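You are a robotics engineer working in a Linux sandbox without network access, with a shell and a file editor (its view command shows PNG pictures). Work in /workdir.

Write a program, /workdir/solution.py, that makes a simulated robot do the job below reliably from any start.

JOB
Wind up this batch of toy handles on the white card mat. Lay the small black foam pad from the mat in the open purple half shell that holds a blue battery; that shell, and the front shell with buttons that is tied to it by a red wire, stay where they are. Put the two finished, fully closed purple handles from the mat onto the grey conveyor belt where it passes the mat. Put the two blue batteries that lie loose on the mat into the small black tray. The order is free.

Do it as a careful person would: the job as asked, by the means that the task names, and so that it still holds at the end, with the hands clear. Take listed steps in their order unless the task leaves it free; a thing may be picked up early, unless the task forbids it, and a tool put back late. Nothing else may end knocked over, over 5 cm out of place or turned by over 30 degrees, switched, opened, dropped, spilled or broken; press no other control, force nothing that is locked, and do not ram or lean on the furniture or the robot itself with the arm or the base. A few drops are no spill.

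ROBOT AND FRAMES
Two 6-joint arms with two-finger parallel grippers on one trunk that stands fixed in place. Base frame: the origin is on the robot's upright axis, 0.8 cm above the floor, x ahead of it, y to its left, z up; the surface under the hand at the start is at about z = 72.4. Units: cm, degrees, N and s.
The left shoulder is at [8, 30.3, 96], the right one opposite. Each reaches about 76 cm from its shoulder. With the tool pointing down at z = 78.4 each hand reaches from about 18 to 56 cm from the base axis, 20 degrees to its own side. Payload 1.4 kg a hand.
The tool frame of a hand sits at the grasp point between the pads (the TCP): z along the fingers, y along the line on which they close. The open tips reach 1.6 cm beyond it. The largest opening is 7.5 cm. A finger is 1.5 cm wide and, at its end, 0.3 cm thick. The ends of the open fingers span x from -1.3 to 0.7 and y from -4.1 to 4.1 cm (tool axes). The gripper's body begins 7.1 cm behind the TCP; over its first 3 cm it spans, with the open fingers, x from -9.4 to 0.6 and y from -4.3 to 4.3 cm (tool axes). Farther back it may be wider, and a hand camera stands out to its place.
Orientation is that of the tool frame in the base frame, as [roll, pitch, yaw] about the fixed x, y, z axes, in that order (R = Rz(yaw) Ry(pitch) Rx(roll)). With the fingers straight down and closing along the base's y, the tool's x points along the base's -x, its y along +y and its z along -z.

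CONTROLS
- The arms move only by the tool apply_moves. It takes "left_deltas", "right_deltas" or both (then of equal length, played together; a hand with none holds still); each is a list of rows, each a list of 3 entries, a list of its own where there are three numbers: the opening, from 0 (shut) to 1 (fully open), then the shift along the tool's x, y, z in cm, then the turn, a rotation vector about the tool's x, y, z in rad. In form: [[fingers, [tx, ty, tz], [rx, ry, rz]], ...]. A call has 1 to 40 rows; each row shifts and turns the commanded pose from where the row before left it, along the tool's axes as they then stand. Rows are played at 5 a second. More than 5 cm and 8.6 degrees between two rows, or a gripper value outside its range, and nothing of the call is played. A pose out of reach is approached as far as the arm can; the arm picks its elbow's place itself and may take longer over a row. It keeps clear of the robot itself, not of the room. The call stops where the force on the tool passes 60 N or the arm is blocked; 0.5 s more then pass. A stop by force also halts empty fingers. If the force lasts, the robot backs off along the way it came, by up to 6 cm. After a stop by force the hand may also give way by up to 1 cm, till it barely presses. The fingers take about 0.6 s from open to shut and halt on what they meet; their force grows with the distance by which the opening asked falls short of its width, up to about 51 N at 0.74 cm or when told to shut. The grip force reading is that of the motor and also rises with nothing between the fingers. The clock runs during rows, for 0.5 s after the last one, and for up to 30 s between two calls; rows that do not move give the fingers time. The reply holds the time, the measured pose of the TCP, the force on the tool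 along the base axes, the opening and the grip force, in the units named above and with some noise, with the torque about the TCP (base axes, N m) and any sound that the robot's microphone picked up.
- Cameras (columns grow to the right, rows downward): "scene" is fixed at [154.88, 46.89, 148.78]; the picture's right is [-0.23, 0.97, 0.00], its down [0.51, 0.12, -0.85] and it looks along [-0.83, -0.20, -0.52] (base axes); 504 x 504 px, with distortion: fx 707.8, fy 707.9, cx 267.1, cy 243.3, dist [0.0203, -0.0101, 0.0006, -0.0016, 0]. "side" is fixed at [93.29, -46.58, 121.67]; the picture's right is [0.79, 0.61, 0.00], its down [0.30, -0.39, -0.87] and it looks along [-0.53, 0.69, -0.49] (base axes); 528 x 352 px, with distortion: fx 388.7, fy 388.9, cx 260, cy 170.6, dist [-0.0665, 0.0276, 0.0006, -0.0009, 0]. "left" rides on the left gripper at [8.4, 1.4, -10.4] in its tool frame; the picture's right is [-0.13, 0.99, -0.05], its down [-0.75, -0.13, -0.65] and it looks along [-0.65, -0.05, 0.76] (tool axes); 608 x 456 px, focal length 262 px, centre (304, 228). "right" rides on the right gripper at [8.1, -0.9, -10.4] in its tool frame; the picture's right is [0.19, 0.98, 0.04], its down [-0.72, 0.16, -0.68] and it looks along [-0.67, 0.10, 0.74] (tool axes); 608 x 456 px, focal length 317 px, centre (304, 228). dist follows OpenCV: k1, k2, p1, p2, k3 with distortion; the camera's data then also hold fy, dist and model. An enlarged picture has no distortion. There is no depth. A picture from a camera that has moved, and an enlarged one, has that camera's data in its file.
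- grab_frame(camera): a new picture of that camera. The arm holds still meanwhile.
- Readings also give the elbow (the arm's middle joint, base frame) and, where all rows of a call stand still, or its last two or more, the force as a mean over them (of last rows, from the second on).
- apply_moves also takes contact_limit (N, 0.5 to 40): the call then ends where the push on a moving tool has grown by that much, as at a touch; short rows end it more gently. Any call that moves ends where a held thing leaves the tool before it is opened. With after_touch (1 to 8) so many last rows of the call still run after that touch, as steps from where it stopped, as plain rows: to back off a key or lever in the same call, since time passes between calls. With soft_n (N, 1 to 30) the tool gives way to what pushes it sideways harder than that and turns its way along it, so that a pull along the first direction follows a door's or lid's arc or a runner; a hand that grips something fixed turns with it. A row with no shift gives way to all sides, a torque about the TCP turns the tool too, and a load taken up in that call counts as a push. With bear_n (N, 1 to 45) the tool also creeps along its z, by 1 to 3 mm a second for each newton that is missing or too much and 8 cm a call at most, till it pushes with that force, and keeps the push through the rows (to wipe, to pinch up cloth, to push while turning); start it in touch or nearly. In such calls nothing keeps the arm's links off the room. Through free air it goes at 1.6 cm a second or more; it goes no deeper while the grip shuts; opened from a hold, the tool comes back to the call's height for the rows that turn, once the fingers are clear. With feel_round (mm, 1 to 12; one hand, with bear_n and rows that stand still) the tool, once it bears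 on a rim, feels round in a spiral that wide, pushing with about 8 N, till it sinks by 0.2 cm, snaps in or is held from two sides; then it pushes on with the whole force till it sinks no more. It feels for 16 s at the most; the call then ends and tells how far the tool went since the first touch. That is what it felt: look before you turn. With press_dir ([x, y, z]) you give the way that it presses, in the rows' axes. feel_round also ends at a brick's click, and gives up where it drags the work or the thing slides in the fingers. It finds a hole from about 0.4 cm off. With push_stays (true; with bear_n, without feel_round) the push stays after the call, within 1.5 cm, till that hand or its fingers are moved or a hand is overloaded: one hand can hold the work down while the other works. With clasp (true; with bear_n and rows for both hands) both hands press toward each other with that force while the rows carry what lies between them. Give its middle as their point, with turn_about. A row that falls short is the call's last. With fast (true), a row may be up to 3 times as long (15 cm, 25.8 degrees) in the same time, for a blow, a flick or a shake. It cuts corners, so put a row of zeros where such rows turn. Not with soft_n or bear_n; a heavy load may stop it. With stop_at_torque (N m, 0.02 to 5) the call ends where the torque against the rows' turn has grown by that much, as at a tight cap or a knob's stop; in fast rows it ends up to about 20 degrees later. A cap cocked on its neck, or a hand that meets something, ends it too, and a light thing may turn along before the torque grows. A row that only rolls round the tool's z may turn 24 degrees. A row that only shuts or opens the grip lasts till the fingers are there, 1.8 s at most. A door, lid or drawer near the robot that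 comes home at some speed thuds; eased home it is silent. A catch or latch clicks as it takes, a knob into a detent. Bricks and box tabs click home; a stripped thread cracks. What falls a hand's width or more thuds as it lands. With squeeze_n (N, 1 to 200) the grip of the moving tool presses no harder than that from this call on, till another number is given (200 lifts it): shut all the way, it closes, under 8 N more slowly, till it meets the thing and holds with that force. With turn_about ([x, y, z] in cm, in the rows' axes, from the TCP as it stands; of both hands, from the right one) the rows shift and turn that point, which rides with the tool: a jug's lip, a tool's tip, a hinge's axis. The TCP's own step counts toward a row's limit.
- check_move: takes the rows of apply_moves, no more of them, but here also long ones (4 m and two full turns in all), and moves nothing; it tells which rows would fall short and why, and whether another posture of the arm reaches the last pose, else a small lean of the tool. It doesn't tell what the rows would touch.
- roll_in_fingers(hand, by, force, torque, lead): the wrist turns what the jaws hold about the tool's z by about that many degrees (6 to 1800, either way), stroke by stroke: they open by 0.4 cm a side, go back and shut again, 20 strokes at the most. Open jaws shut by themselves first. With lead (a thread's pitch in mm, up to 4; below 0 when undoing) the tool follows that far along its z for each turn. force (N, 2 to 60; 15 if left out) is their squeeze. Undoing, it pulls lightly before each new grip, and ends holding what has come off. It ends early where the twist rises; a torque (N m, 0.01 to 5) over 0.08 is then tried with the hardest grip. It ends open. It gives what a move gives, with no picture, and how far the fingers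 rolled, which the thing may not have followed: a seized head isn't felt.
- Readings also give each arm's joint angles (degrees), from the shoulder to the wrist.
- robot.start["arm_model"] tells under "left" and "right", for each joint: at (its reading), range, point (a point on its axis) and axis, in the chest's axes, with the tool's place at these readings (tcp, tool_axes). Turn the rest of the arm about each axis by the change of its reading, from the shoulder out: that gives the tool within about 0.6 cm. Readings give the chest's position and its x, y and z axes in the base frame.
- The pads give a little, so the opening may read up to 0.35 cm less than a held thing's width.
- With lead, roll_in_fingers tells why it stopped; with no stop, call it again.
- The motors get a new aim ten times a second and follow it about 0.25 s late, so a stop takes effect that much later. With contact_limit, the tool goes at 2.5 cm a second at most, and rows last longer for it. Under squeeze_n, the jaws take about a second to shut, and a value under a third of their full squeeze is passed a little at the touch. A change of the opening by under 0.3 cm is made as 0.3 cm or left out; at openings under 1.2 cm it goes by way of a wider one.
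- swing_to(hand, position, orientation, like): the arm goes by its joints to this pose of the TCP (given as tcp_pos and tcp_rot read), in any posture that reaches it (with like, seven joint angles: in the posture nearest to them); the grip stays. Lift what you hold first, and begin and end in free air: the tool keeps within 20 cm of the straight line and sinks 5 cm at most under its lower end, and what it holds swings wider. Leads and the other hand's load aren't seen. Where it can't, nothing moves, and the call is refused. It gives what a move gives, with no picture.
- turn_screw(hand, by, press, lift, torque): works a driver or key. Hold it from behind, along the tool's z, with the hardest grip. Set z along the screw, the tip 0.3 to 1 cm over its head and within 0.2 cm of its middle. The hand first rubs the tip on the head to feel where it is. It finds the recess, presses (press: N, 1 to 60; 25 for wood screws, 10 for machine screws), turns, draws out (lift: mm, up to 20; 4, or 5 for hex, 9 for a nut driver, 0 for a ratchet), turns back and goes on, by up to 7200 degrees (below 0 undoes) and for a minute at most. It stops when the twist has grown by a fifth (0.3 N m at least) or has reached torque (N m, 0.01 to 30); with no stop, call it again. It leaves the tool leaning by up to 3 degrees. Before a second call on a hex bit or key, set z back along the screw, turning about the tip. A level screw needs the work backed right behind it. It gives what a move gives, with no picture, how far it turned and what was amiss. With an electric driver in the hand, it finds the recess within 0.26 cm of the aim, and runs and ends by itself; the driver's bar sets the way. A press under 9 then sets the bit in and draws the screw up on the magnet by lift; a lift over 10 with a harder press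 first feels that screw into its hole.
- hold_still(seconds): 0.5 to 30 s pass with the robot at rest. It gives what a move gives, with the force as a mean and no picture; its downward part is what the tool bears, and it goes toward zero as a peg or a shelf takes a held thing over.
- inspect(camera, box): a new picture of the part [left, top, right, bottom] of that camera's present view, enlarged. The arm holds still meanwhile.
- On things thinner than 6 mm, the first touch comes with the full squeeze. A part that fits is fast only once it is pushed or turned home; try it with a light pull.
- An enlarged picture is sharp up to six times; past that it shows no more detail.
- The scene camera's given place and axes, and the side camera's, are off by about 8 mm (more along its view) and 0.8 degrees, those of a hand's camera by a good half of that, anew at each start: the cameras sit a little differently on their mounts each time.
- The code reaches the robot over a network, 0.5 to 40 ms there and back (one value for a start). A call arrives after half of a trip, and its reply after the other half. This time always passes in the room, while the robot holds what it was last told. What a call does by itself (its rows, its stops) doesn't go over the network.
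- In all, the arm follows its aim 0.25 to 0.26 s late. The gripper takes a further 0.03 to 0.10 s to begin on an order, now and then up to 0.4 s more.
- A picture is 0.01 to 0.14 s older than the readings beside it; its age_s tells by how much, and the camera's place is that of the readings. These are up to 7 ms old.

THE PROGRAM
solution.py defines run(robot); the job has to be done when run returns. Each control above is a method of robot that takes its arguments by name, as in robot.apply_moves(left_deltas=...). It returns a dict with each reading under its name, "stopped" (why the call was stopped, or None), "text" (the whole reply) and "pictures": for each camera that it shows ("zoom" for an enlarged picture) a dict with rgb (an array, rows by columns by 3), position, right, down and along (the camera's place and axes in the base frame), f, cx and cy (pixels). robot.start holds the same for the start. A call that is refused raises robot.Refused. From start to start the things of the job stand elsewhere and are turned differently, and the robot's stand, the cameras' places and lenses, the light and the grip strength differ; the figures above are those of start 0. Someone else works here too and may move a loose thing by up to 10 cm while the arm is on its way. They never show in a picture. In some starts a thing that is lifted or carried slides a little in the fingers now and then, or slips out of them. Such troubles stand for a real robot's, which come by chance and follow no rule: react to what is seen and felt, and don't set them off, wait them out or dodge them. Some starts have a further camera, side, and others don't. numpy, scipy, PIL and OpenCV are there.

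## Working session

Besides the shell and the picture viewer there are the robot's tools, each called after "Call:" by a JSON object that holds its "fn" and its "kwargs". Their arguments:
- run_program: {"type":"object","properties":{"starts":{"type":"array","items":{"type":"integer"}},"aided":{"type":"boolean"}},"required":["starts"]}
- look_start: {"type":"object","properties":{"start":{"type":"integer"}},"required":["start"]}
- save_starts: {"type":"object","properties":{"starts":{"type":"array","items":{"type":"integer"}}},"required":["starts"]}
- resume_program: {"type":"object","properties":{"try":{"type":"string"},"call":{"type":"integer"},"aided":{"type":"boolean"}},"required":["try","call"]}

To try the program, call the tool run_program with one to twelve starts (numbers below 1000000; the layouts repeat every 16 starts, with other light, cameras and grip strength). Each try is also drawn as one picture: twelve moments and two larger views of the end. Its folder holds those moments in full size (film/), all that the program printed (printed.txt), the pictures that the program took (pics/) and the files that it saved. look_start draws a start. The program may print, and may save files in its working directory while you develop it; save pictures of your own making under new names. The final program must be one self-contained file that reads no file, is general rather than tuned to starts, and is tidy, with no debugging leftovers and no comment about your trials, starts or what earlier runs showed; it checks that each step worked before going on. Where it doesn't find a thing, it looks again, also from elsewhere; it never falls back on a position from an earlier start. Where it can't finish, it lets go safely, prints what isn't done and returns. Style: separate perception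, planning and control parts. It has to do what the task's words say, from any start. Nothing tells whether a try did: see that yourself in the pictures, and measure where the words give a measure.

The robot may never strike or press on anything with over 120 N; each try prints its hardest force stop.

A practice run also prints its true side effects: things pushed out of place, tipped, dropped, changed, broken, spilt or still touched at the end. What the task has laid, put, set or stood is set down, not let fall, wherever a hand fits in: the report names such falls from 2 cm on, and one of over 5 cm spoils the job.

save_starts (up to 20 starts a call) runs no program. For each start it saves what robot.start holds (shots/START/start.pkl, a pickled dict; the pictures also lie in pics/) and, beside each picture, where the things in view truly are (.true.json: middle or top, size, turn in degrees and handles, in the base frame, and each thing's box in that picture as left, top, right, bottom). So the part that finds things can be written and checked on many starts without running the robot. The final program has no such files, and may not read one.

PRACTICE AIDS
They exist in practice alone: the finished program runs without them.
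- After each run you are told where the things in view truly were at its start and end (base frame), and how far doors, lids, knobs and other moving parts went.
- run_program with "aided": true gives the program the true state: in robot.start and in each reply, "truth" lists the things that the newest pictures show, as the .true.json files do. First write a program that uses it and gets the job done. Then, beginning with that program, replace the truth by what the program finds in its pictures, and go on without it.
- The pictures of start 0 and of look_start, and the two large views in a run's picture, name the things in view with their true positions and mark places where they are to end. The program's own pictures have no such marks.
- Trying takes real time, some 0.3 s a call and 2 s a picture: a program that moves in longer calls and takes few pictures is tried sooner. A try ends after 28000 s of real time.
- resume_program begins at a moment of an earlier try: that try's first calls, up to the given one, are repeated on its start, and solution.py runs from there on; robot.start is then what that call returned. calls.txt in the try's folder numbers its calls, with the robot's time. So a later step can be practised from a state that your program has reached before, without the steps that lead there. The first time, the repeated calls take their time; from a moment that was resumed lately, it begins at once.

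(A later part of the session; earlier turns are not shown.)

```bash
cd /workdir && cat src/g_job.py src/z_dev.py; cat t27.py ev.py tl.py
```

```text
# ======================================================================================
# The job
# ======================================================================================

WANTED = {BATTERY: 2, HANDLE: 2, PAD: 1}
REST_AZIMUTH = {"left": 35 * DEG, "right": -35 * DEG}
# Places to look at, as shares of the mat's length, with the wrist's roll in degrees.
LEFT_LOOKS = [(0.18, 0), (0.16, 55), (-0.05, -10)]
RIGHT_LOOKS = [(-0.25, -65), (-0.32, 0), (-0.45, 65)]


def folded(azimuth):
    """The joints of an arm that is drawn in."""
    return np.array([azimuth, -5 * DEG, 90 * DEG, 80 * DEG, 0, 0])


class Job:
    def __init__(self, robot):
        self.robot = robot
        self.arms = {side: Arm(robot, side) for side in ("left", "right")}
        self.planner = Planner({side: arm.eye for side, arm in self.arms.items()})
        self.shoulder_z = self.arms["left"].kinematics.base[2]
        self.bench = self.layout = self.active = None
        self.sides = []
        self.failures = dict.fromkeys(WANTED, 0)

    # ---------------------------------------------------------------- getting about

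    def travel(self, arm, pose):
        """Take an empty hand to a pose, with the other arm out of the way."""
        if self.active not in (None, arm):
            self.rest()
        self.active = arm
        floor = self.bench.z + TRAVEL_HEIGHT if self.sides else self.shoulder_z + 1
        arm.move(self.planner.travel(arm.side, arm.pose, pose, floor), 3.0)

    def rest(self):
        if self.active is not None:
            self.travel(self.active, self.active.kinematics.forward(folded(REST_AZIMUTH[self.active.side])))
            self.active = None

    # ---------------------------------------------------------------- looking

    def overview(self):
        height, width = self.robot.start["pictures"]["scene"]["rgb"].shape[:2]
        return enlarged(self.robot, "scene", [0, 0, width, height])

    def scene_views(self, camera, mat):
        """The scene camera's whole view and a sharper one of the mat, with the arms aside."""
        zone = Box(mat.at(-0.15 * mat.length, -0.1 * mat.width), mat.yaw, 1.35 * mat.length, 1.3 * mat.width)
        pixels = camera.project(Raster(zone, 0.5).points().reshape(-1, 3))

        def hidden(arm, azimuth):
            return sample(arm_mask(camera, arm.kinematics, folded(azimuth)), pixels).mean()

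        gain, side, azimuth = max(
            (hidden(arm, REST_AZIMUTH[side]) - hidden(arm, share * REST_AZIMUTH[side]),
             side, share * REST_AZIMUTH[side])
            for side, arm in self.arms.items() for share in (-1.3, -0.6, 0.0))
        self.rest()
        if gain > 0.03:
            self.travel(self.arms[side], self.arms[side].kinematics.forward(folded(azimuth)))
        tiles = [enlarged(self.robot, "scene", box) for box in tiling(pixels, camera.size)]
        views = [self.overview(), stitched(tiles)]
        for view, arm in product(views, self.arms.values()):
            view.pose = camera.pose
            view.usable *= ~arm_mask(view, arm.kinematics, arm.joints)
        return views

    def sight(self, arm):
        """A picture from the hand, which also tells where the hand truly is."""
        sighting = Sighting(arm.eye, arm.picture(), arm.reading("width"))
        if arm.side in self.sides:
            self.bench.locate(sighting)
            arm.slack = difference(arm.kinematics.forward(sighting.joints + arm.eye.offsets), sighting.tool)
        return sighting

    def close_up(self, arm, sighting, thing):
        """An enlarged picture of a thing, from where a sighting has just been made."""
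        size = arm.picture_size // 2
        corner = np.clip(sighting.view.project(thing.centre) - size / 2, 0, arm.picture_size - size).astype(int)
        view = replace(arm.picture([*corner, *corner + size]), pose=sighting.view.pose)
        view.usable *= ~gripper_mask(view, arm.eye.mount, sighting.opening)
        return view

    def nearest_arm(self, place):
        return min((self.arms[side] for side in self.sides or self.arms),
                   key=lambda arm: np.linalg.norm(arm.kinematics.base - place))

    def look_at(self, arm, place, height, roll):
        pose = self.planner.look(arm.side, place, height, roll)
        if pose is None:
            return []
        self.travel(arm, pose)
        return [self.sight(arm)]

    def look_round(self, variant):
        """Hand pictures of the whole mat; each variant takes them from other places."""
        mat = self.bench.mat
        rounds = [(self.nearest_arm(mat.at(0.2 * mat.length)), LEFT_LOOKS),
                  (self.nearest_arm(mat.at(-0.7 * mat.length)), RIGHT_LOOKS)]
        shift, twist = 0.15 * mat.width * np.sin(2.0 * variant), 25 * np.sin(2.7 * variant)
        return [sighting for arm, looks in rounds for share, roll in looks
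                for sighting in self.look_at(arm, mat.at(share * mat.length, shift), 15, (roll + twist) * DEG)]

    def find_bench(self):
        """Find the mat with the scene camera, and its height with a first look from a hand."""
        for azimuth in (1.0, -0.6, 0.2):
            for arm in self.arms.values():
                self.active = None
                self.travel(arm, arm.kinematics.forward(folded(azimuth * REST_AZIMUTH[arm.side])))
            camera = self.overview()
            found = find_mat(camera, self.shoulder_z - 17)
            if found is not None:
                break
        else:
            raise Setback("the mat wasn't found")
        for self.active in self.arms.values():
            self.rest()
        self.bench = Bench(*self.scene_views(camera, found[0]), *found)
        mat = self.bench.mat
        for along, across, roll in ((0.1, 0.1, 0), (0.2, -0.2, 40), (-0.15, 0.3, -40), (0.4, 0.2, 60)):
            place = mat.at(along * mat.length, across * mat.width)
            for sighting in self.look_at(self.nearest_arm(place), place, 21, roll * DEG):
                if self.bench.locate(sighting, rough=True) and len(sighting.rays) >= 20:
                    return self.bench.adjust([sighting])
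        raise Setback("the height of the mat wasn't found")

    def set_up(self):
        for arm in self.arms.values():
            arm.rise(max(self.shoulder_z + 3 - arm.pose[2, 3], 0))
        self.find_bench()
        sightings = self.look_round(0)
        self.bench.calibrate(sightings)
        sightings = [sighting for sighting in sightings if len(sighting.rays)]
        self.sides = [side for side, arm in self.arms.items()
                      if any(sighting.eye is arm.eye for sighting in sightings)]
        views = [self.bench.overview, self.bench.closeup] + [sighting.view for sighting in sightings]
        self.layout = Finder(self.bench, views).layout()

    def survey(self, variant):
        views = [sighting.view for sighting in self.look_round(variant)]
        views += self.scene_views(self.bench.overview, self.bench.mat)
        self.layout = Finder(self.bench, views).layout()

    def track(self, arm, thing, others):
        """Where a new picture from the hand shows a thing, if that is about where it was."""
        sighting = self.sight(arm)
        views = [self.close_up(arm, sighting, thing) if thing.kind is PAD else sighting.view]
        found = Finder(self.bench, views).tracked(thing, others)
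        if found is None:
            raise Setback(f"the {thing.kind.name} isn't where it was expected")
        return found

    # ---------------------------------------------------------------- moving things

    @staticmethod
    def holds(arm, thing):
        if thing.kind is PAD:
            return arm.reading("width") > arm.opening + 0.22 or arm.reading("gripper_force") > 1.5
        return 0.6 < arm.reading("width") / waist(thing) < 1.35

    def take(self, arm, transfer):
        stop, others = transfer.take, self.layout.without(transfer.take.thing).things
        rule, self.layout = HANDLING[stop.thing.kind], replace(self.layout, things=others)
        arm.opening = transfer.opening
        self.travel(arm, stop.tool(HOVER_HEIGHT))
        stop.thing = self.track(arm, stop.thing, others)
        above = 0.6 * stop.thing.height + 1.2
        arm.move([stop.tool(above)], 0.8)
        stop.thing = self.track(arm, stop.thing, others)
        arm.settle(stop.tool(above), 0.2)
        if arm.lower(stop.tool()) > 0.45 * stop.thing.height:
            arm.move([stop.tool(HOVER_HEIGHT)], 1.0)
            raise Setback(f"the fingers met something on the way to the {stop.thing.kind.name}")
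        arm.shut(rule.shut, rule.squeeze)
        if not self.holds(arm, stop.thing):
            arm.open(transfer.opening)
            arm.move([stop.tool(HOVER_HEIGHT)], 1.0)
            raise Setback(f"the fingers missed the {stop.thing.kind.name}")

    def bring(self, arm, transfer, path):
        """Carry the thing along its path, and aim it by a fresh look at its goal."""
        stop = transfer.leave
        arm.move(path[:1], 0.8)
        arm.move(path[1:], 2.0)
        holder = holder_for(self.layout, stop.thing.kind)
        if holder is None:
            self.sight(arm)
        else:
            held = stop.thing.put(arm.pose @ np.linalg.inv(stop.grip))
            found = self.track(arm, holder, self.layout.without(holder).things + [held])
            stop.thing = stop.thing.put(found.pose @ np.linalg.inv(holder.pose) @ stop.thing.pose)
            self.layout.things[self.layout.things.index(holder)] = found
        above = shifted(stop.tool(), 2.0 * UP)
        arm.move([above], 0.8)
        self.sight(arm)
        arm.settle(above, 0.4 if holder is None else 0.15)
        if not self.holds(arm, stop.thing):
            raise Setback(f"the {stop.thing.kind.name} slipped out")

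    def set_down(self, arm, stop):
        arm.lower(stop.tool())
        arm.open(release_width(stop.thing))
        arm.move([stop.tool(HOVER_HEIGHT)], 0.4)

    def transfer(self, thing, follower):
        """Move one thing to its goal and see that it lies there."""
        transfer = self.planner.transfer(self.layout, thing, follower, self.sides)
        if transfer is None:
            raise Setback(f"no way was found to move the {thing.kind.name}")
        arm, path = self.arms[transfer.side], self.planner.carry(self.layout, transfer)
        self.take(arm, transfer)
        try:
            self.bring(arm, transfer, path)
        except Setback:
            if self.holds(arm, thing):
                nearest = np.linalg.norm((path - arm.pose)[:, :3, 3], axis=1).argmin()
                arm.move(path[nearest::-1], 2.0)
                self.set_down(arm, transfer.take)
            raise
        self.set_down(arm, transfer.leave)
        result = self.track(arm, transfer.leave.thing, self.layout.things)
        self.layout.things.append(result)
        if not is_done(self.layout, result):
            raise Setback(f"the {thing.kind.name} didn't stay at its goal")

    # ---------------------------------------------------------------- the whole job

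    def missing(self, kind):
        """How many things of a kind are not yet seen at their goal."""
        things = self.layout.all(kind) if self.layout else []
        return max(WANTED[kind] - sum(is_done(self.layout, thing) for thing in things), 0)

    def waiting(self, kind):
        """The things of a kind that can be moved now, those nearest to the belt first."""
        layout = self.layout
        if (layout.belt if kind is HANDLE else holder_for(layout, kind)) is None:
            return []
        loose = sorted((thing for thing in layout.all(kind) if not is_done(layout, thing)),
                       key=lambda thing: max(layout.mat.distance(thing.centre), 0))
        return sorted(loose[:self.missing(kind)], key=lambda thing: layout.mat.local(thing.centre)[1])

    def work(self):
        self.set_up()
        fruitless = 0
        for variant in range(1, 16):
            kinds = sorted((kind for kind in WANTED if self.waiting(kind) and self.failures[kind] < 7),
                           key=lambda kind: self.failures[kind] // 2)
            fruitless += not kinds
            if fruitless > 2 or not any(map(self.missing, WANTED)):
                return
            try:
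                for kind in kinds:
                    things = self.waiting(kind)
                    for thing, follower in zip(things, things[1:] + [None]):
                        self.transfer(thing, follower)
            except Setback as setback:
                print(f"Looking again: {setback}.")
                self.failures[kind] += 1
            self.survey(variant)


def run(robot):
    job = Job(robot)
    try:
        job.work()
        job.rest()
    except (Setback, robot.Refused) as trouble:
        print(f"Giving up: {trouble}.")
    for kind in WANTED:
        if job.missing(kind):
            print(f"Not done: {job.missing(kind)} x {kind.name} not seen at its goal.")


import pickle, time, traceback
np.set_printoptions(precision=2, suppress=True, linewidth=200)
_F = None
def DBG(*a):
    if _F: print(*a, file=_F, flush=True)
def _pack(r):
    r = dict(r); P = {}
    for c, p in (r.get('pictures') or {}).items():
        p = dict(p); p['png'] = cv2.imencode('.png', p.pop('rgb'))[1]; P[c] = p
    r['pictures'] = P
    return r
class _Rec:
    def __init__(self, robot):
        self.r, self.start, self.Refused = robot, robot.start, robot.Refused
        self.f = open('calls.pkl', 'wb'); pickle.dump(_pack(robot.start), self.f); self.n = 0
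    def __getattr__(self, name):
        def call(**k):
            r = getattr(self.r, name)(**k); self.n += 1
            pickle.dump((name, k, _pack(r)), self.f); self.f.flush()
            return r
        return call
def _wrap(cls, name, fn):
    old = getattr(cls, name)
    def new(self, *a, **k):
        r = old(self, *a, **k); fn(self, r, *a, **k); return r
    setattr(cls, name, new)
def _show(P, tr, L, *a):
    if tr is None: return DBG('PLAN none')
    g=tr.take.grip;a,a2=[np.arctan2(x.way_out[1],1)/DEG for x in(tr.take,tr.leave)];b=np.arcsin(g[2,0]/np.cos(a*DEG))/DEG;r=tr.leave.thing;H=holder_for(L,r.kind) or L.belt
    m=P.joints(tr.side,np.array([tr.take.tool(),tr.leave.tool()]))[1].min()/DEG;l=H.local(r.centre)
    if r.kind is HANDLE: l[1]=H.width/2-l[1]
    DBG(f"PLAN {r.kind.name} {tr.side} a{a:.0f}>{a2:.0f} b{b:.0f} open{tr.opening:.1f} m{m:.0f} @{l[0]:.1f},{l[1]:.1f},{wrapped(r.yaw-H.yaw,np.pi)/DEG:.0f} c{tr.cost:.1f} lift{(P.carry(L,tr)[0]-tr.take.tool())[2,3]:.1f}", tr.take.thing.centre, r.centre)
def _play(s, r, steps, **k):
    t = s.readings['text']; snd = [l for l in t.split('\n') if 'sound' in l.lower() or 'heard' in l.lower()]
    if r or snd: DBG(f'  #{s.robot.n} STOP' if r else f'  #{s.robot.n}', r, snd)
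_wrap(Planner, 'transfer', _show)
_wrap(Arm, 'play', _play)
_wrap(Arm, 'move', lambda s, r, path, pace, **k: DBG(f'  #{s.robot.n} {s.side[0]} p{pace}', path[-1][:3, 3], 'err', difference(path[-1], s.pose)[:3], 'Fz', s.reading('contact_force')[2], 'w', s.reading('width'), 'pl', round(s.trail.play[1] / DEG, 2), 'sag', round(s.trail.sag[2], 2)))
_wrap(Arm, 'shut', lambda s, r, *q: DBG(f'  #{s.robot.n} shut w', s.reading('width'), s.reading('gripper_force'), s.pose[:3, 3]))
_wrap(Arm, 'open', lambda s, r, q: DBG(f'  #{s.robot.n} open', round(q, 2), s.reading('width')))
_wrap(Job, 'sight', lambda s, r, arm: DBG(f'  #{s.robot.n} sight', len(r.rays), 'slack', arm.slack / np.repeat([1, DEG], 3)))
_wrap(Bench, 'adjust', lambda s, r, S: DBG('adjust', s.mat.centre, round(s.mat.width, 1), [len(x.rays) for x in S]))
_wrap(Finder, 'layout', lambda s, L: DBG('LAYOUT', ' '.join(f"{t.kind.name[:2]}{L.mat.local(t.centre)[:2].round(1).tolist()}{'*' if t.kind in WANTED and is_done(L, t) else ''}" for t in L.things), L.belt and L.mat.local(L.belt.at(0, L.belt.width / 2))))
def _bx(t): return None if t is None else (t.kind.name if isinstance(t, Thing) else None, t.centre, t.yaw, t.length, t.width, t.height)
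def _dump(F, what, **k):
    V = [(cv2.imencode('.png', np.uint8(np.clip(v.rgb + 0.5, 0, 255)))[1], v.pose, v.lens, cv2.imencode('.png', np.uint8(v.usable > 0.99))[1]) for v in F.views]
    if _F: pickle.dump(dict(what=what, n=_R.n, mat=_bx(F.mat), white=F.white, views=V, **k), open('finder.pkl', 'ab'))
_wrap(Finder, 'layout', lambda s, L: _dump(s, 'layout', things=[_bx(t) for t in L.things], belt=_bx(L.belt)))
_wrap(Finder, 'tracked', lambda s, r, thing, others: _dump(s, 'track', thing=_bx(thing), found=_bx(r), things=[_bx(t) for t in others]))
_run = run
def run(robot):
    global _F, _R
    _F = open('dbg.txt', 'w'); t = time.process_time()
    _R = _Rec(robot)
    try: _run(_R)
    except Exception: print(traceback.format_exc()[-900:])
    DBG('cpu', round(time.process_time() - t))
import sys,time;from tl import *
import solution as G
msg=[];G.DBG=lambda *a: msg.append(' '.join(map(str,a[1:2])))
for pat in sys.argv[1:]:
  for d in sorted(glob.glob(f'runs/{pat}*')):
    first=None
    for r in finds(d,G,'layout'):
        msg.clear();t=time.time();L=G.Finder(r,r.views).layout();sh=L.one(G.OPEN_SHELL);first=first or sh
        print(d[5:],r.n,' '.join(t.kind.name[:2]+('*' if t.kind in G.WANTED and G.is_done(L,t) else '') for t in L.things),sh and (first.local(sh.centre)[:2],round(G.wrapped(sh.yaw-first.yaw)/G.DEG)),*msg,f't{time.time()-t:.0f}',flush=True)
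import sys;from tl import *
import solution as G
def box(t,top=False): return G.Box(np.array(t['top' if top else 'centre']),np.radians(t['yaw']),*t['size'][:2])
for pat in sys.argv[1:]:
  for d in sorted(glob.glob(f'runs/{pat}*')):
    L=calls(d);T={}
    for a,k,r in L:
        for t in r.get('truth') or []: T[t['name']+('^' if 'top' in t else '')]=t
    sh=T['toy handle number one'];k=sh['size'][1]/16.4;S=G.Box(np.array(sh['centre']),np.radians(sh['yaw']+90),0,0);p=T['foam pad'];c=S.local(np.array(p['corners']))/k;c=c[np.argsort(c[:,0])]
    o=f"{d[5:]} k{k:.2f} pad {S.local(np.array(p['centre']))/k} ends z {c[:2,2].mean():.2f} {c[2:,2].mean():.2f} top {(p['top_z']-sh['centre'][2])/k:.2f} |"
    B=box(T['conveyor belt^'],1)
    for n in('twelve','fourteen'):
        h=T['finished handle number '+n];l=B.local(np.array(h['centre']));o+=f" t{l[0]:.0f} in{B.width/2+l[1]:.1f} tilt{h['tilt']}"
    print(o)
import pickle, json, numpy as np, cv2, glob, os
def load(s):
    st=pickle.load(open(f'/workdir/shots/{s}/start.pkl','rb'))
    tr=json.load(open(f'/workdir/shots/{s}/pics/000_scene.true.json'))['things']
    return st,tr
def sheet(imgs,cols,fn,labels=None):
    h=max(i.shape[0] for i in imgs); w=max(i.shape[1] for i in imgs)
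    rows=(len(imgs)+cols-1)//cols
    S=np.zeros((rows*h,cols*w,3),np.uint8)
    for k,i in enumerate(imgs):
        i=np.ascontiguousarray(i)
        if labels: cv2.putText(i,str(labels[k]),(4,16),0,0.6,(255,255,0),2)
        S[k//cols*h:k//cols*h+i.shape[0],k%cols*w:k%cols*w+i.shape[1]]=i
    cv2.imwrite(fn,S[...,::-1])
def alltruth(s):
    T=[]
    for k in range(s%16,64,16):
      for f in glob.glob(f'/workdir/shots/{k}/pics/*.true.json'):
        for t in json.load(open(f))['things']:
            t.pop('box',None)
            p=np.array(t.get('centre',t.get('top')))
            if not any(u['name']==t['name'] and ('top' in u)==('top' in t) and np.linalg.norm(np.array(u.get('centre',u.get('top')))-p)<1.5 for u in T): T.append(t)
    return T
def get(T,name,top=False): return [t for t in T if t['name'].startswith(name) and ('top' in t)==top and 'button' not in t['name']]
def unpack(p):
    p=dict(p)
    if 'png' in p: p['rgb']=cv2.imdecode(p.pop('png'),1)
    return p
def loadlog(d):
    st,L=pickle.load(open(d+'/log.pkl','rb'))
    st['pictures']={c:unpack(p) for c,p in st['pictures'].items()}
    for l in L: l['pic']=unpack(l['pic'])
    return st,L
def truemat(s):
    T=alltruth(s);b=get(T,'conveyor',1)[0];k=b['size'][0]/56.3;a=np.radians(b['yaw']+90);n=np.array([np.cos(a),np.sin(a),0]);t=np.array([-n[1],n[0],0])
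    m=get(T,'card mat',1)
    return (np.array(m[0]['top']) if m else np.array(b['top'])+k*(4.08*t-30.56*n+[0,0,.25])),a+np.radians(92),k
np.set_printoptions(precision=2,suppress=True,linewidth=200)
def drawbox(I,raster,b,col=(255,0,0)):
    P=raster.pixels(b.at(np.array([-1,1,1,-1])*b.length/2,np.array([-1,-1,1,1])*b.width/2))
    cv2.polylines(I,[(P*16).round().astype(np.int32)],True,col,1,cv2.LINE_AA,4)
def u8(x): return np.ascontiguousarray(np.clip(x,0,255).astype(np.uint8))
from scipy.spatial.transform import Rotation
def tool(S,h):
    P=np.eye(4);P[:3,:3]=Rotation.from_euler('xyz',S[h+'_tcp_rot'],degrees=True).as_matrix();P[:3,3]=S[h+'_tcp_pos'];return P
def loadcal(s,G):
    c=pickle.load(open(f'/workdir/view/cal{s}.pkl','rb'))
    def up(v): return None if v is None else G['View'](v[0].astype(np.float32),v[1],v[2],np.float32(v[3]))
    mat=G['Box'](**c['mat']);tm,ty,k=truemat(s)
    def tf(p): return np.array(p)-tm+mat.centre
    return mat,c['white'],up(c['overview']),[up(v) for v in c['tiles']],[(t,h,up(v),up(z)) for t,h,v,z in c['S']],tf,k
def runtruth(s):
    fn=f'/workdir/view/truth{s}.pkl'
    if os.path.exists(fn): return pickle.load(open(fn,'rb'))
    T=alltruth(s)
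    for d in glob.glob(f'/workdir/runs/00[45]_start{s}'):
      for l in pickle.load(open(d+'/log.pkl','rb'))[1]:
        for t in l['truth']:
            p=np.array(t.get('centre',t.get('top')))
            if not any(u['name']==t['name'] and ('top' in u)==('top' in t) and np.linalg.norm(np.array(u.get('centre',u.get('top')))-p)<1.5 for u in T): T.append(t)
    pickle.dump(T,open(fn,'wb'));return T
def calls(d):
    f=open(d+'/calls.pkl','rb');L=[('start',{},pickle.load(f))]
    while True:
        try: L.append(pickle.load(f))
        except EOFError: return L
def pic(L,n,cam='zoom'): return unpack(L[n][2]['pictures'][cam])
def finds(d,G,what=None):
    import types
    f=open(d+'/finder.pkl','rb');K={k.name:k for k in vars(G).values() if isinstance(k,G.Kind)}
    def bx(b): return None if b is None else G.Box(*b[1:]) if b[0] is None else G.Thing(*b[1:],K[b[0]])
    while True:
        try: r=pickle.load(f)
        except EOFError: return
        if what and r['what']!=what: continue
        r['views']=[G.View(np.float32(cv2.imdecode(a,1)),p,l,np.float32(cv2.imdecode(u,0))) for a,p,l,u in r['views']]
        for k in ('mat','belt','thing','found'): r[k]=bx(r.get(k))
        r['things']=[bx(t) for t in r['things']]
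        yield types.SimpleNamespace(**r)
```

```bash
cd /workdir && cat src/a_geom.py src/b_view.py
```

```text
"""Wind up a batch of toy handles: pad into the open shell, handles onto the belt,
loose batteries into the black tray.

Parts: geometry, perception, planning, control, job.  Lengths are in cm and angles
in radians; a pose is a 4 x 4 matrix in the base frame.
"""
from dataclasses import dataclass, replace
from itertools import product

import cv2
import numpy as np
from scipy import ndimage
from scipy.optimize import least_squares, minimize
from scipy.spatial.transform import Rotation

DEG = np.pi / 180
UP = np.array([0.0, 0.0, 1.0])
TIP_REACH = 1.6         # how far the fingertips reach beyond the TCP
MAX_OPENING = 7.5
MAT_SHAPE = 1.53        # length of the mat over its width
MAT_WIDTH = 32.2        # the width of mat with which the shapes of the things go


# ======================================================================================
# Geometry
# ======================================================================================

def make_pose(axes, place):
    axes, place = np.asarray(axes, float), np.asarray(place, float)
    pose = np.zeros(np.broadcast_shapes(axes.shape[:-2], place.shape[:-1]) + (4, 4))
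    pose[..., :3, :3], pose[..., :3, 3], pose[..., 3, 3] = axes, place, 1.0
    return pose


def turn(vector):
    vector = np.asarray(vector, float)
    return Rotation.from_rotvec(vector.reshape(-1, 3)).as_matrix().reshape(vector.shape + (3,))


def turn_vector(matrix):
    return Rotation.from_matrix(matrix).as_rotvec()


def shifted(pose, shift):
    return make_pose(pose[..., :3, :3], pose[..., :3, 3] + shift)


def nudged(pose, change):
    """The pose shifted by change[:3] and turned about its own origin by change[3:]."""
    return make_pose(turn(change[3:]) @ pose[:3, :3], pose[:3, 3] + change[:3])


def difference(start, end):
    """The change that nudges one pose into another."""
    return np.r_[(end - start)[:3, 3], turn_vector(end[:3, :3] @ start[:3, :3].T)]


def between(start, end, shares):
    """Poses at a column of shares of the straight way from one pose to another."""
    changes = shares * difference(start, end)
    return make_pose(turn(changes[:, 3:]) @ start[:3, :3], start[:3, 3] + changes[:, :3])


def transform(pose, points):
    return points @ np.swapaxes(pose[..., :3, :3], -1, -2) + pose[..., None, :3, 3]


def heading(yaw):
    return np.stack([np.cos(yaw), np.sin(yaw), np.zeros_like(yaw, float)], -1)


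def wrapped(angle, period=2 * np.pi):
    return (angle + period / 2) % period - period / 2


def unit(vector):
    return vector / np.linalg.norm(vector, axis=-1, keepdims=True)


def dot(a, b):
    return np.sum(a * b, axis=-1)


def combinations(*values):
    """Every combination of the given values, as one flat array for each of them."""
    return [grid.ravel() for grid in np.meshgrid(*values, indexing="ij")]


class Kinematics:
    """Closed-form model of an arm.  Its joints: azimuth, shoulder, elbow, wrist pitch,
    wrist swing and roll, the last two counted from the middle of their ranges."""

    def __init__(self, model, chest):
        point, axis = np.array(model["point"]) + chest, np.array(model["axis"])
        at, span = np.radians(model["at"]), np.radians(model["range"])
        outward = np.cross(axis[1], UP)
        upper, fore = point[3] - point[1], point[4] - point[3]
        link = point[5] - point[4]
        link -= axis[5] * (link @ axis[5])
        self.base = np.array([point[0][0], point[0][1], point[1][2]])
        self.shoulder = (point[1] - point[0]) @ outward
        self.upper, self.fore, self.link = (np.linalg.norm(v) for v in (upper, fore, link))
        self.crook = np.arctan2(fore @ outward, fore[2]) - at[1] - at[3]
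        self.tool = np.array(model["tool_axes"]) @ (model["tcp"] + chest - point[4] - link)
        swing, roll = np.ptp(span[5:], axis=1) / 2
        self.limits = np.array([np.sort(span[0] * axis[0][2]), span[1], span[3], span[4],
                                [-swing, swing], [-roll, roll]])

    def chain(self, joints):
        """The places of shoulder, elbow, pitch joint and wrist, and the tool's pose."""
        azimuth, shoulder, elbow, pitch, swing, roll = joints
        outward, sideways = heading(azimuth), heading(azimuth + np.pi / 2)
        points = [self.base + self.shoulder * outward]
        for length, angle in ((self.upper, shoulder), (self.fore, shoulder + elbow + self.crook),
                              (self.link, shoulder + elbow + pitch)):
            along = np.sin(angle) * outward + np.cos(angle) * UP
            points.append(points[-1] + length * along)
        inward = np.cos(angle) * outward - np.sin(angle) * UP
        across = np.cos(swing) * sideways - np.sin(swing) * along
        axes = np.column_stack([np.cos(roll) * inward + np.sin(roll) * across,
                                np.cos(roll) * across - np.sin(roll) * inward,
                                np.cos(swing) * along + np.sin(swing) * sideways])
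        return np.array(points), make_pose(axes, points[-1] + axes @ self.tool)

    def forward(self, joints):
        return self.chain(joints)[1]

    def inverse(self, poses, offsets=np.zeros(6)):
        """Joints for the poses, less the offsets, and their least margin to a limit
        (below 0: out of reach)."""
        x, z = poses[..., :3, 0], poses[..., :3, 2]
        wrist = poses[..., :3, 3] - poses[..., :3, :3] @ self.tool - self.base
        azimuth = np.arctan2(wrist[..., 1], wrist[..., 0])
        outward, sideways = heading(azimuth), heading(azimuth + np.pi / 2)
        swing = np.arcsin(np.clip(dot(z, sideways), -1, 1))
        slope = np.arctan2(dot(z, outward), z[..., 2]) % (2 * np.pi)
        inward = np.cos(slope)[..., None] * outward - np.sin(slope)[..., None] * UP
        roll = np.arctan2(dot(x, np.cross(z, inward)), dot(x, inward))
        out = dot(wrist, outward) - self.shoulder - self.link * np.sin(slope)
        rise = wrist[..., 2] - self.link * np.cos(slope)
        stretch = ((out ** 2 + rise ** 2 - self.upper ** 2 - self.fore ** 2)
                   / (2 * self.upper * self.fore))
        bend = np.arccos(np.clip(stretch, -1, 1))
        shoulder = np.arctan2(out, rise) - np.arctan2(self.fore * np.sin(bend),
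                                                      self.upper + self.fore * np.cos(bend))
        elbow = bend - self.crook
        joints = np.stack([azimuth, shoulder, elbow, slope - shoulder - elbow, swing, roll], -1)
        joints -= offsets
        margin = np.minimum(joints - self.limits[:, 0], self.limits[:, 1] - joints).min(-1)
        return joints, np.minimum(margin, (bend - offsets[2] - 14 * DEG) / 2)


@dataclass(eq=False)
class Box:
    """An area of the bench or a box that stands on it.  Its length lies along yaw."""
    centre: np.ndarray
    yaw: float
    length: float
    width: float
    height: float = 0.0

    @property
    def axes(self):
        cos, sin = np.cos(self.yaw), np.sin(self.yaw)
        return np.array([[cos, -sin, 0], [sin, cos, 0], [0, 0, 1]])

    @property
    def pose(self):
        return make_pose(self.axes, self.centre)

    def at(self, along=0.0, across=0.0, up=0.0):
        local = np.stack(np.broadcast_arrays(along, across, up), -1)
        return local @ self.axes.T + self.centre

    def local(self, points):
        return (points - self.centre) @ self.axes

    def distance(self, points):
        """Level distance of points from the outline, below 0 inside it."""
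        beyond = np.abs(self.local(points)[..., :2]) - [self.length / 2, self.width / 2]
        return np.linalg.norm(np.maximum(beyond, 0), axis=-1) + np.minimum(beyond.max(-1), 0)

    def corners(self):
        along, across, up = combinations([-0.5, 0.5], [-0.5, 0.5], [0.0, 1.0])
        return self.at(along * self.length, across * self.width, up * self.height)

    def grown(self, margin):
        return replace(self, length=self.length + 2 * margin, width=self.width + 2 * margin)

    def put(self, pose):
        return replace(self, centre=pose[:3, 3], yaw=np.arctan2(pose[1, 0], pose[0, 0]))

    def lifted_to(self, z):
        return replace(self, centre=np.array([*self.centre[:2], z]))


# Sections of a finger from its tip back: tool z, least x, greatest x, thickness.
FINGER = np.array([[1.6, -0.4, 0.4, 0.27], [0.8, -1.0, 0.55, 0.38], [0.0, -1.6, 0.7, 0.48],
                   [-1.0, -2.3, 0.7, 0.66], [-2.5, -3.3, 0.7, 1.2], [-4.5, -5.5, 0.7, 2.0],
                   [-6.0, -9.4, 0.7, 2.6], [-7.1, -9.4, 0.7, 2.6]])


def finger_corners(opening):
    """Corners of both fingers in the tool frame, by finger, section and corner
    (inner back, inner front, outer front, outer back)."""
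    z, back, front, thickness = FINGER.T
    inner, outer = np.full_like(z, opening / 2), opening / 2 + thickness
    corners = np.array([[back, inner, z], [front, inner, z], [front, outer, z], [back, outer, z]])
    return np.stack([corners, corners * [[1], [-1], [1]]]).transpose(0, 3, 1, 2)


# ======================================================================================
# Perception: pictures and shapes in them
# ======================================================================================

class Raster:
    """A level area of the bench as a grid of pixels, seen from above."""

    def __init__(self, area, scale):
        self.area, self.scale = area, scale
        self.size = (int(area.length * scale), int(area.width * scale))
        corner = area.at(*(-(np.array(self.size) - 1) / (2 * scale)))
        self.matrix = np.column_stack([area.pose[:3, :2] / scale, corner])

    def points(self, pixels=None):
        if pixels is None:
            pixels = np.stack(np.meshgrid(*map(np.arange, self.size)), -1)
        return pixels @ self.matrix[:, :2].T + self.matrix[:, 2]

    def pixels(self, points):
        return self.area.local(points)[..., :2] * self.scale + (np.array(self.size) - 1) / 2

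    def cast(self, camera, points):
        """The pixels that points above the raster cover, as seen from a camera's place."""
        rays = points - camera
        return self.pixels(camera + rays * (self.area.centre[2] - camera[2]) / np.minimum(rays[..., 2:], -0.1))

    def sample(self, image, points):
        return sample(image, self.pixels(points))


@dataclass
class View:
    """A picture with its camera's pose (axes: right, down, along) and its usable pixels."""
    rgb: np.ndarray
    pose: np.ndarray
    lens: np.ndarray
    usable: np.ndarray

    @classmethod
    def of(cls, picture):
        axes = np.column_stack([picture["right"], picture["down"], picture["along"]])
        lens = np.array([[picture["f"], 0, picture["cx"] - 0.5],
                         [0, picture["f"], picture["cy"] - 0.5], [0, 0, 1]])
        return cls(picture["rgb"].astype(np.float32),
                   make_pose(turn(turn_vector(axes)), picture["position"]), lens,
                   np.ones(picture["rgb"].shape[:2], np.float32))

    @property
    def size(self):
        return np.array(self.rgb.shape[1::-1])

    def project(self, points):
        seen = (points - self.pose[:3, 3]) @ self.pose[:3, :3] @ self.lens.T
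        return seen[..., :2] / np.maximum(seen[..., 2:], 0.5)

    def rays(self, points):
        """Unit directions towards points, in the camera's axes."""
        return unit((points - self.pose[:3, 3]) @ self.pose[:3, :3])

    def flat(self, raster):
        """The picture laid onto a raster, and where on the raster it is usable."""
        matrix = raster.matrix - np.outer(self.pose[:3, 3], [0, 0, 1])
        warp = self.lens @ self.pose[:3, :3].T @ matrix
        shrink = self.lens[0, 0] / np.linalg.norm(raster.area.centre - self.pose[:3, 3]) / raster.scale
        rgb = blurred(self.rgb, 0.4 * shrink) if shrink > 1.2 else self.rgb
        rgb, usable = (cv2.warpPerspective(image, warp, raster.size,
                                           flags=cv2.INTER_LINEAR | cv2.WARP_INVERSE_MAP)
                       for image in (rgb, self.usable))
        ahead = (raster.points() - self.pose[:3, 3]) @ self.pose[:3, 2] > 0
        return rgb, (usable > 0.99) & ahead


def blurred(image, sigma):
    return cv2.GaussianBlur(np.asarray(image, np.float32), (0, 0), sigma)


def spread(mask, radius):
    """The mask grown by a radius in pixels, or shrunk by a negative one."""
    disc = cv2.getStructuringElement(cv2.MORPH_ELLIPSE, (2 * round(abs(radius)) + 1,) * 2)
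    return (cv2.dilate if radius > 0 else cv2.erode)(mask.astype(np.uint8), disc) > 0


def sample(image, pixels):
    pixels = np.asarray(pixels, np.float32)
    table = pixels.reshape(-1, pixels.shape[-2] if pixels.ndim > 1 else 1, 2)
    values = cv2.remap(np.asarray(image, np.float32), table, None, cv2.INTER_LINEAR)
    return values.reshape(pixels.shape[:-1] + image.shape[2:])


def fill_hull(image, pixels, value):
    hull = cv2.convexHull(np.round(np.clip(pixels, -2e4, 2e4)).astype(np.int32))
    cv2.fillConvexPoly(image, hull, value)


def on_plane(pose, rays, z):
    """Where a camera's rays meet the level plane at height z."""
    directions = rays @ pose[:3, :3].T
    return pose[:3, 3] + directions * ((z - pose[2, 3]) / directions[..., 2:])


def tiling(pixels, size):
    """Overlapping boxes, a quarter of a picture wide, that cover the pixels."""
    tile = size // 4
    first = np.clip(pixels.min(0), 0, size - tile)
    last = np.clip(pixels.max(0) - tile, first, size - tile)
    counts = np.ceil((last - first) / (tile - 6)).astype(int) + 1
    corners = np.stack(combinations(*map(np.linspace, first, last, counts)), -1).astype(int)
    return [[*corner, *corner + tile] for corner in corners
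            if ((pixels > corner) & (pixels < corner + tile)).all(1).any()]


def stitched(tiles):
    """Overlapping enlargements of one camera as one view, with their exposures evened out."""
    lens = tiles[0].lens.copy()
    centres = np.array([tile.lens[:2, 2] for tile in tiles])
    lens[:2, 2] = centres.max(0)
    size = tuple((np.ptp(centres, axis=0) + tiles[0].size).astype(int))
    parts = [[cv2.warpAffine(image, (lens @ np.linalg.inv(tile.lens))[:2], size)
              for image in (tile.rgb, tile.usable)] for tile in tiles]
    equations, sides = [0.01 * np.eye(len(parts))], [np.zeros(len(parts))]
    for i, (first, first_seen) in enumerate(parts):
        for j, (second, second_seen) in enumerate(parts[:i]):
            shared = first_seen * second_seen > 0.99
            if shared.sum() > 50:
                equations.append(np.eye(len(parts))[[i]] - np.eye(len(parts))[[j]])
                sides.append([np.log((second[shared].mean() + 1) / (first[shared].mean() + 1))])
    gains = np.exp(np.linalg.lstsq(np.vstack(equations), np.concatenate(sides), rcond=None)[0])
    total, weights = 0.0, 0.0
    for gain, (rgb, seen) in zip(gains, parts):
        weight = np.minimum(cv2.distanceTransform(np.uint8(seen > 0.99), cv2.DIST_L2, 3), 80)
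        total, weights = total + float(gain) * rgb * weight[..., None], weights + weight
    return View(total / np.maximum(weights, 1e-6)[..., None], tiles[0].pose, lens,
                np.float32(weights > 0))


class Colours:
    """The colour classes of a picture, by ratios that don't change with its exposure."""

    def __init__(self, rgb, seen, white=(1.0, 1.0, 1.0)):
        red, green, blue = np.moveaxis(blurred(rgb, 0.7) / np.float32(white) + 6, -1, 0)
        self.seen = seen
        self.grey = (red + green + blue) / 3
        self.cool, self.bluish = np.log(green / red), np.log(blue / green)
        self.greenish = (self.cool - self.bluish) / 2
        self.blue = seen & (self.bluish > 0.22) & (self.cool > 0.33)
        self.purple = seen & (self.bluish > 0.3) & (self.cool > -0.35) & ~self.blue
        self.red = seen & (self.cool < -0.5) & (self.bluish > -0.25)


def box_sums(raster, evidence, yaw, sizes):
    """For boxes of one yaw and several sizes: the evidence in them (cm2), at every place."""
    side = int(np.hypot(*raster.size))
    turned = Raster(Box(raster.area.centre, yaw, side / raster.scale, side / raster.scale),
                    raster.scale)
    corner, right, down = raster.pixels(turned.points(np.array([[0, 0], [1, 0], [0, 1]])))
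    warp = np.column_stack([right - corner, down - corner, corner])
    image = cv2.warpAffine(np.float32(evidence), warp, turned.size,
                           flags=cv2.INTER_LINEAR | cv2.WARP_INVERSE_MAP) / raster.scale ** 2
    for size in sizes:
        kernel = [2 * round(extent * raster.scale / 2 - 0.5) + 1 for extent in size]
        sums = cv2.boxFilter(image, -1, kernel, normalize=False, borderType=cv2.BORDER_CONSTANT)
        yield cv2.warpAffine(sums, warp, raster.size)


def best_box(raster, evidence, sizes, yaws, layers=((0.0, 1.0),), allowed=None):
    """The box that gathers the most evidence, and how much.  Each of the layers is a
    margin round the box with the weight that the evidence within that margin gets."""
    best, most = None, -np.inf
    for yaw in yaws:
        sums = box_sums(raster, evidence, yaw, [(length + 2 * margin, width + 2 * margin)
                                                for length, width in sizes for margin, _ in layers])
        for size in sizes:
            score = sum(weight * next(sums) for _, weight in layers)
            _, top, _, place = cv2.minMaxLoc(score, None if allowed is None else np.uint8(allowed))
            if top > most:
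                best, most = Box(raster.points(np.array(place)), yaw, *size), top
    return best, most


def climbed(score, steps, precision):
    """The peak of a score near zero, sought in first steps of the given sizes."""
    simplex = np.vstack([np.zeros(len(steps)), np.diag(steps)])
    return minimize(lambda x: -score(x), simplex[0], method="Nelder-Mead",
                    options={"initial_simplex": simplex, "xatol": precision, "fatol": np.inf}).x


def find_mat(view, z):
    """The card mat as it would lie at height z, its length pointing to the robot's left,
    and the colour of its white.  It is the white sheet on which the purple things lie."""
    raster = Raster(Box(np.array([45.0, 0.0, z]), 0.0, 150, 240), 2)
    colours = Colours(*view.flat(raster))
    bright = colours.grey > 0.75 * np.percentile(colours.grey[colours.seen], 97)
    crowded = blurred(colours.purple, 16) * blurred(bright, 16) ** 2
    if crowded.max() < 1e-3:
        return None
    middle = raster.points(np.array(cv2.minMaxLoc(crowded)[3]))

    raster = Raster(Box(middle, 0.0, 100, 100), 2)
    rgb, seen = view.flat(raster)
    grey, distance = rgb.mean(-1), np.linalg.norm(raster.points() - middle, axis=-1)
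    near = seen & (distance < 10)
    white = np.median(rgb[near & (grey >= np.percentile(grey[near], 60))], axis=0)
    purple = spread(Colours(rgb, seen, white / white.mean()).purple, 2)
    evidence = np.clip((grey / white.mean() - 0.7) / 0.2, -1.5, 1) * (seen & ~purple)

    def outline(width, yaws):
        box, score = best_box(raster, evidence, [(MAT_SHAPE * width, width)], yaws,
                              ((0.0, 2.0), (1.0, -1.0), (-1.0, -1.0)), distance < 20)
        return score / width, box

    mat = max((outline(width, np.arange(0, 180, 3) * DEG) for width in np.arange(26.5, 43)),
              key=lambda fit: fit[0])[1]
    mat = max((outline(width, mat.yaw + np.arange(-3, 3.1, 0.5) * DEG)
               for width in mat.width + np.arange(-2, 3)), key=lambda fit: fit[0])[1]
    if mat.pose[:2, 1] @ mat.centre[:2] > 0:
        mat.yaw += np.pi
    return mat, white / white.mean()
```

```bash
cd /workdir && cat src/c_calib.py
```

```text
# ======================================================================================
# Perception: where the cameras and hands truly are
# ======================================================================================

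def gripper_mask(view, mount, opening):
    """The pixels of a hand camera's view that its own gripper covers."""
    own = replace(view, pose=mount)
    mask = np.zeros(view.usable.shape, np.uint8)
    for finger in finger_corners(opening):
        for k in range(len(finger) - 1):
            fill_hull(mask, own.project(finger[k:k + 2].reshape(-1, 3)), 1)
    body = np.stack(combinations([-9.4, 0.7], [-5.5, 5.5], [-6.0, -16.0]), -1)
    fill_hull(mask, own.project(body), 1)
    return spread(mask, 0.012 * view.lens[0, 0])


def arm_mask(view, kinematics, joints):
    """The pixels of the scene camera's view that an arm covers."""
    points, tool = kinematics.chain(joints)
    points = np.vstack([points, transform(tool, np.array([[5.0, 0, -12], [-5.0, 0, -12], [-2.0, 0, -3]]))])
    mask = np.zeros(view.usable.shape, np.uint8)
    for point in np.linspace(points[:-1], points[1:], 12).reshape(-1, 3):
        radius = 6.0 * view.lens[0, 0] / np.linalg.norm(point - view.pose[:3, 3])
        cv2.circle(mask, np.clip(view.project(point), -2e4, 2e4).astype(int).tolist(), int(radius), 1, -1)
    return mask > 0


def mount_shift(views, mount, opening):
    """How far a hand camera sits from its given place, by the outline of the dark
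    fingers against the backgrounds of several views."""
    own = replace(views[0], pose=mount)
    lightest = blurred(np.max([view.rgb.max(-1) for view in views], axis=0), 0.7)
    corners = finger_corners(opening)
    outline = np.concatenate([corners[:, 3::-1, 0], corners[:, :1, 1], corners[:, :5, 2]], axis=1)
    steps = (np.arange(5)[:, None] + 0.5) / 5

    def contrast(shifts, gap):
        pixels = own.project(outline - shifts[:, None, None])[..., None, :]
        edges = np.diff(pixels, axis=2)
        outward = gap * unit(edges)[..., ::-1] * np.array([[1, -1], [-1, 1]])[:, None, None]
        outside, inside = (sample(lightest, (pixels[:, :, :-1] + steps * edges + side * outward)
                                  .reshape(len(shifts), -1, 2)) for side in (1, -1))
        return np.tanh((outside - inside) / 100).mean(1)

    sideways = np.arange(-1.3, 1.31, 0.08)
    shifts = np.stack(combinations(sideways, sideways, np.arange(-2.1, 2.2, 0.3)), -1)
    shifts = shifts @ mount[:3, :3].T
    first = shifts[contrast(shifts, 2.0).argmax()]
    return first + climbed(lambda x: contrast((first + x)[None], 0.7)[0], [0.06] * 3, 0.003)


def detail(rgb, seen, scale):
    """The fine print of a flat picture, free of its lighting."""
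    grey = np.log(rgb.mean(-1) + 25) * seen
    fine, coarse = (blurred(grey, sigma * scale) / np.maximum(blurred(seen, sigma * scale), 1e-3)
                    for sigma in (0.07, 0.4))
    return np.float32(np.tanh((fine - coarse) / 0.15) * seen)


class MatPrint:
    """The print of the mat as the scene camera sees it: the landmark for the hand cameras."""

    PATCH = 11

    def __init__(self, closeup, mat, white):
        self.raster = Raster(mat.grown(4), 10)
        self.white = white
        self.image, flat = self.prepared(*closeup.flat(self.raster))
        self.flat = flat & (mat.distance(self.raster.points()) < 1.0)
        corners = cv2.goodFeaturesToTrack(self.image, 700, 0.003, 8, blockSize=9,
                                          mask=np.uint8(spread(self.flat, -self.PATCH)))
        self.corners = corners.reshape(-1, 2).astype(int)

    def prepared(self, rgb, seen):
        colours = Colours(rgb, seen, self.white)
        raised = spread(spread(colours.purple | colours.blue, -4), 7)
        return detail(rgb, seen & ~raised, self.raster.scale), seen & ~raised

    def rough_pairs(self, view):
        """Points of the mat and the view's rays to them, however wrong the view's pose is."""
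        wide = Raster(self.raster.area.grown(12), self.raster.scale)
        sift = cv2.SIFT_create(3000)
        found = [sift.detectAndCompute(np.uint8(127 + 127 * image), np.uint8(spread(flat, -4)))
                 for image, flat in ((self.image, self.flat), self.prepared(*view.flat(wide)))]
        (marks, known), (spots, seen) = found
        if min(len(marks), len(spots)) < 10:
            return np.zeros((0, 3)), np.zeros((0, 3))
        pairs = [best for best, second in cv2.BFMatcher().knnMatch(seen, known, k=2)
                 if best.distance < 0.85 * second.distance
                 and abs(wrapped(spots[best.queryIdx].angle - marks[best.trainIdx].angle, 360)) < 30]
        here = np.reshape([marks[pair.trainIdx].pt for pair in pairs], (-1, 2))
        there = np.reshape([spots[pair.queryIdx].pt for pair in pairs], (-1, 2))
        return self.consistent(self.raster.points(here), wide.points(there), view, 0.3)

    def fine_pairs(self, view, reach):
        """The same, exactly, for a view whose pose puts the print within reach (cm)."""
        image, flat = self.prepared(*view.flat(self.raster))
        reach, half = int(reach * self.raster.scale), self.PATCH
        padded, flat = np.pad(image, reach + half), spread(flat, -half)
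        steep = unit(view.pose[:3, 3] - self.raster.points(self.corners))[:, 2] > 0.35
        here, there = [], []
        for col, row in self.corners[steep & flat[self.corners[:, 1], self.corners[:, 0]]]:
            patch = self.image[row - half:row + half + 1, col - half:col + half + 1]
            window = padded[row:row + 2 * (reach + half) + 1, col:col + 2 * (reach + half) + 1]
            likeness = cv2.matchTemplate(window, patch, cv2.TM_CCOEFF_NORMED)
            _, top, _, (x, y) = cv2.minMaxLoc(likeness)
            if top > 0.6 and 0 < x < 2 * reach and 0 < y < 2 * reach:
                before, after = likeness[[y, y - 1], [x - 1, x]], likeness[[y, y + 1], [x + 1, x]]
                between = (after - before) / (2 * (2 * top - before - after) + 1e-6)
                here.append((col, row))
                there.append(between + (col + x - reach, row + y - reach))
        here, there = (self.raster.points(np.reshape(p, (-1, 2))) for p in (here, there))
        return self.consistent(here, there, view, 0.07 + 0.005 * reach)

    @staticmethod
    def consistent(points, apparent, view, tolerance):
        keep = np.zeros(len(points), bool)
        if len(points) >= 8:
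            warp, inliers = cv2.findHomography(apparent[:, :2], points[:, :2], cv2.RANSAC,
                                               tolerance, maxIters=20000)
            if warp is not None:
                keep = inliers.ravel() > 0
        return points[keep], view.rays(apparent[keep])


class Eye:
    """A hand camera: its mount on the tool and the steady errors of the arm that bears it."""

    def __init__(self, kinematics, given_mount):
        self.kinematics, self.given_mount, self.mount = kinematics, given_mount, given_mount
        self.offsets, self.twist = np.zeros(6), np.zeros(3)

    @property
    def true_mount(self):
        return make_pose(turn(self.twist), np.zeros(3)) @ self.mount

    def pose(self, joints):
        return self.kinematics.forward(joints + self.offsets) @ self.true_mount


class Sighting:
    """A hand camera's view with its joint readings, and its rays to marks of the mat's print."""

    def __init__(self, eye, view, opening):
        self.eye, self.view, self.opening = eye, view, opening
        self.joints = eye.kinematics.inverse(view.pose @ np.linalg.inv(eye.given_mount))[0]
        self.reset()

    def reset(self):
        self.scene_rays = self.rays = np.zeros((0, 3))
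        self.view.pose = self.eye.pose(self.joints)
        self.view.usable = np.float32(~gripper_mask(self.view, self.eye.mount, self.opening))

    @property
    def tool(self):
        return self.view.pose @ np.linalg.inv(self.eye.true_mount)

    def misses(self, pose, points, rays):
        """By how many standard errors the rays of a camera at that pose miss the points."""
        return (replace(self.view, pose=pose).rays(points) - rays) / 0.002


class Bench:
    """The common frame of all cameras: the mat, as the scene camera sees it."""

    SLACK = np.repeat([0.2, 0.4 * DEG], 3)      # of a hand camera on a calibrated arm
    DOUBT = np.repeat([8.0, 4.0 * DEG], 3)      # the same before the calibration

    def __init__(self, overview, closeup, mat, white):
        self.given_pose, self.overview, self.closeup = overview.pose, overview, closeup
        self.mat, self.white = mat, white
        self.print = MatPrint(closeup, mat, white)

    @property
    def z(self):
        return self.mat.centre[2]

    def locate(self, sighting, rough=False):
        """Correct a sighting's pose by the print in it.  Tells whether that worked."""
        doubt = self.DOUBT if rough else self.SLACK
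        if rough:
            self.aim(sighting, *self.print.rough_pairs(sighting.view), doubt, 8.0)
        self.aim(sighting, *self.print.fine_pairs(sighting.view, 2.0 if rough else 1.0), doubt, 3.0)
        self.aim(sighting, *self.print.fine_pairs(sighting.view, 0.4), doubt, 2.0)
        return len(sighting.rays) > 0

    def aim(self, sighting, points, rays, doubt, tolerance):
        if len(points) < 10:
            return
        expected = sighting.eye.pose(sighting.joints)
        change = least_squares(
            lambda x: np.r_[x, sighting.misses(nudged(expected, doubt * x), points, rays).ravel()],
            np.zeros(6), loss="soft_l1", f_scale=tolerance, max_nfev=60).x
        pose = nudged(expected, doubt * change)
        good = np.linalg.norm(sighting.misses(pose, points, rays), axis=1) < tolerance
        if good.sum() >= 10 and np.linalg.norm(change) < 7:
            sighting.view.pose = pose
            sighting.scene_rays, sighting.rays = self.overview.rays(points[good]), rays[good]

    def adjust(self, sightings):
        """Fit the scene camera's pose, the bench's height and the arms' errors together."""
        sightings = [sighting for sighting in sightings if len(sighting.rays)]
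        eyes = list(dict.fromkeys(sighting.eye for sighting in sightings))
        ends = np.cumsum([3, 3, 1, 9 * len(eyes)])

        def adopt(x):
            shift, twist, rise, errors, slacks = np.split(x, ends)
            for eye, error in zip(eyes, errors.reshape(-1, 9)):
                eye.offsets, eye.twist = 1.5 * DEG * error[:6], 0.6 * DEG * error[6:]
            change = np.r_[self.given_pose[:3, :3] @ (shift * [0.8, 0.8, 2.0]), 0.8 * DEG * twist]
            return (nudged(self.given_pose, change), self.z + 10 * rise[0],
                    self.SLACK * slacks.reshape(-1, 6))

        def residuals(x):
            pose, z, slacks = adopt(x)
            return np.concatenate([x] + [
                sighting.misses(nudged(sighting.eye.pose(sighting.joints), slack),
                                on_plane(pose, sighting.scene_rays, z), sighting.rays).ravel()
                for sighting, slack in zip(sightings, slacks)])

        pose, z, _ = adopt(least_squares(residuals, np.zeros(ends[-1] + 6 * len(sightings)),
                                         method="lm", xtol=1e-4, ftol=1e-5).x)
        left, right = on_plane(pose, self.overview.rays(self.mat.at(np.array([10.0, -10.0]))), z)
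        along = (left - right) / 20
        self.mat = Box((left + right) / 2, np.arctan2(along[1], along[0]),
                       *np.linalg.norm(along) * np.array([self.mat.length, self.mat.width]))
        self.overview.pose = self.closeup.pose = pose
        self.print = MatPrint(self.closeup, self.mat, self.white)

    def calibrate(self, sightings):
        """Settle the frame, the camera mounts and the arms' errors from a round of views."""
        for eye in {sighting.eye for sighting in sightings}:
            views = [sighting.view for sighting in sightings if sighting.eye is eye]
            eye.mount = shifted(eye.given_mount, mount_shift(views, eye.given_mount, MAX_OPENING))
        for stage in range(3):
            if stage:
                self.adjust(sightings)
            for sighting in sightings:
                sighting.reset()
                self.locate(sighting, rough=not stage)
```

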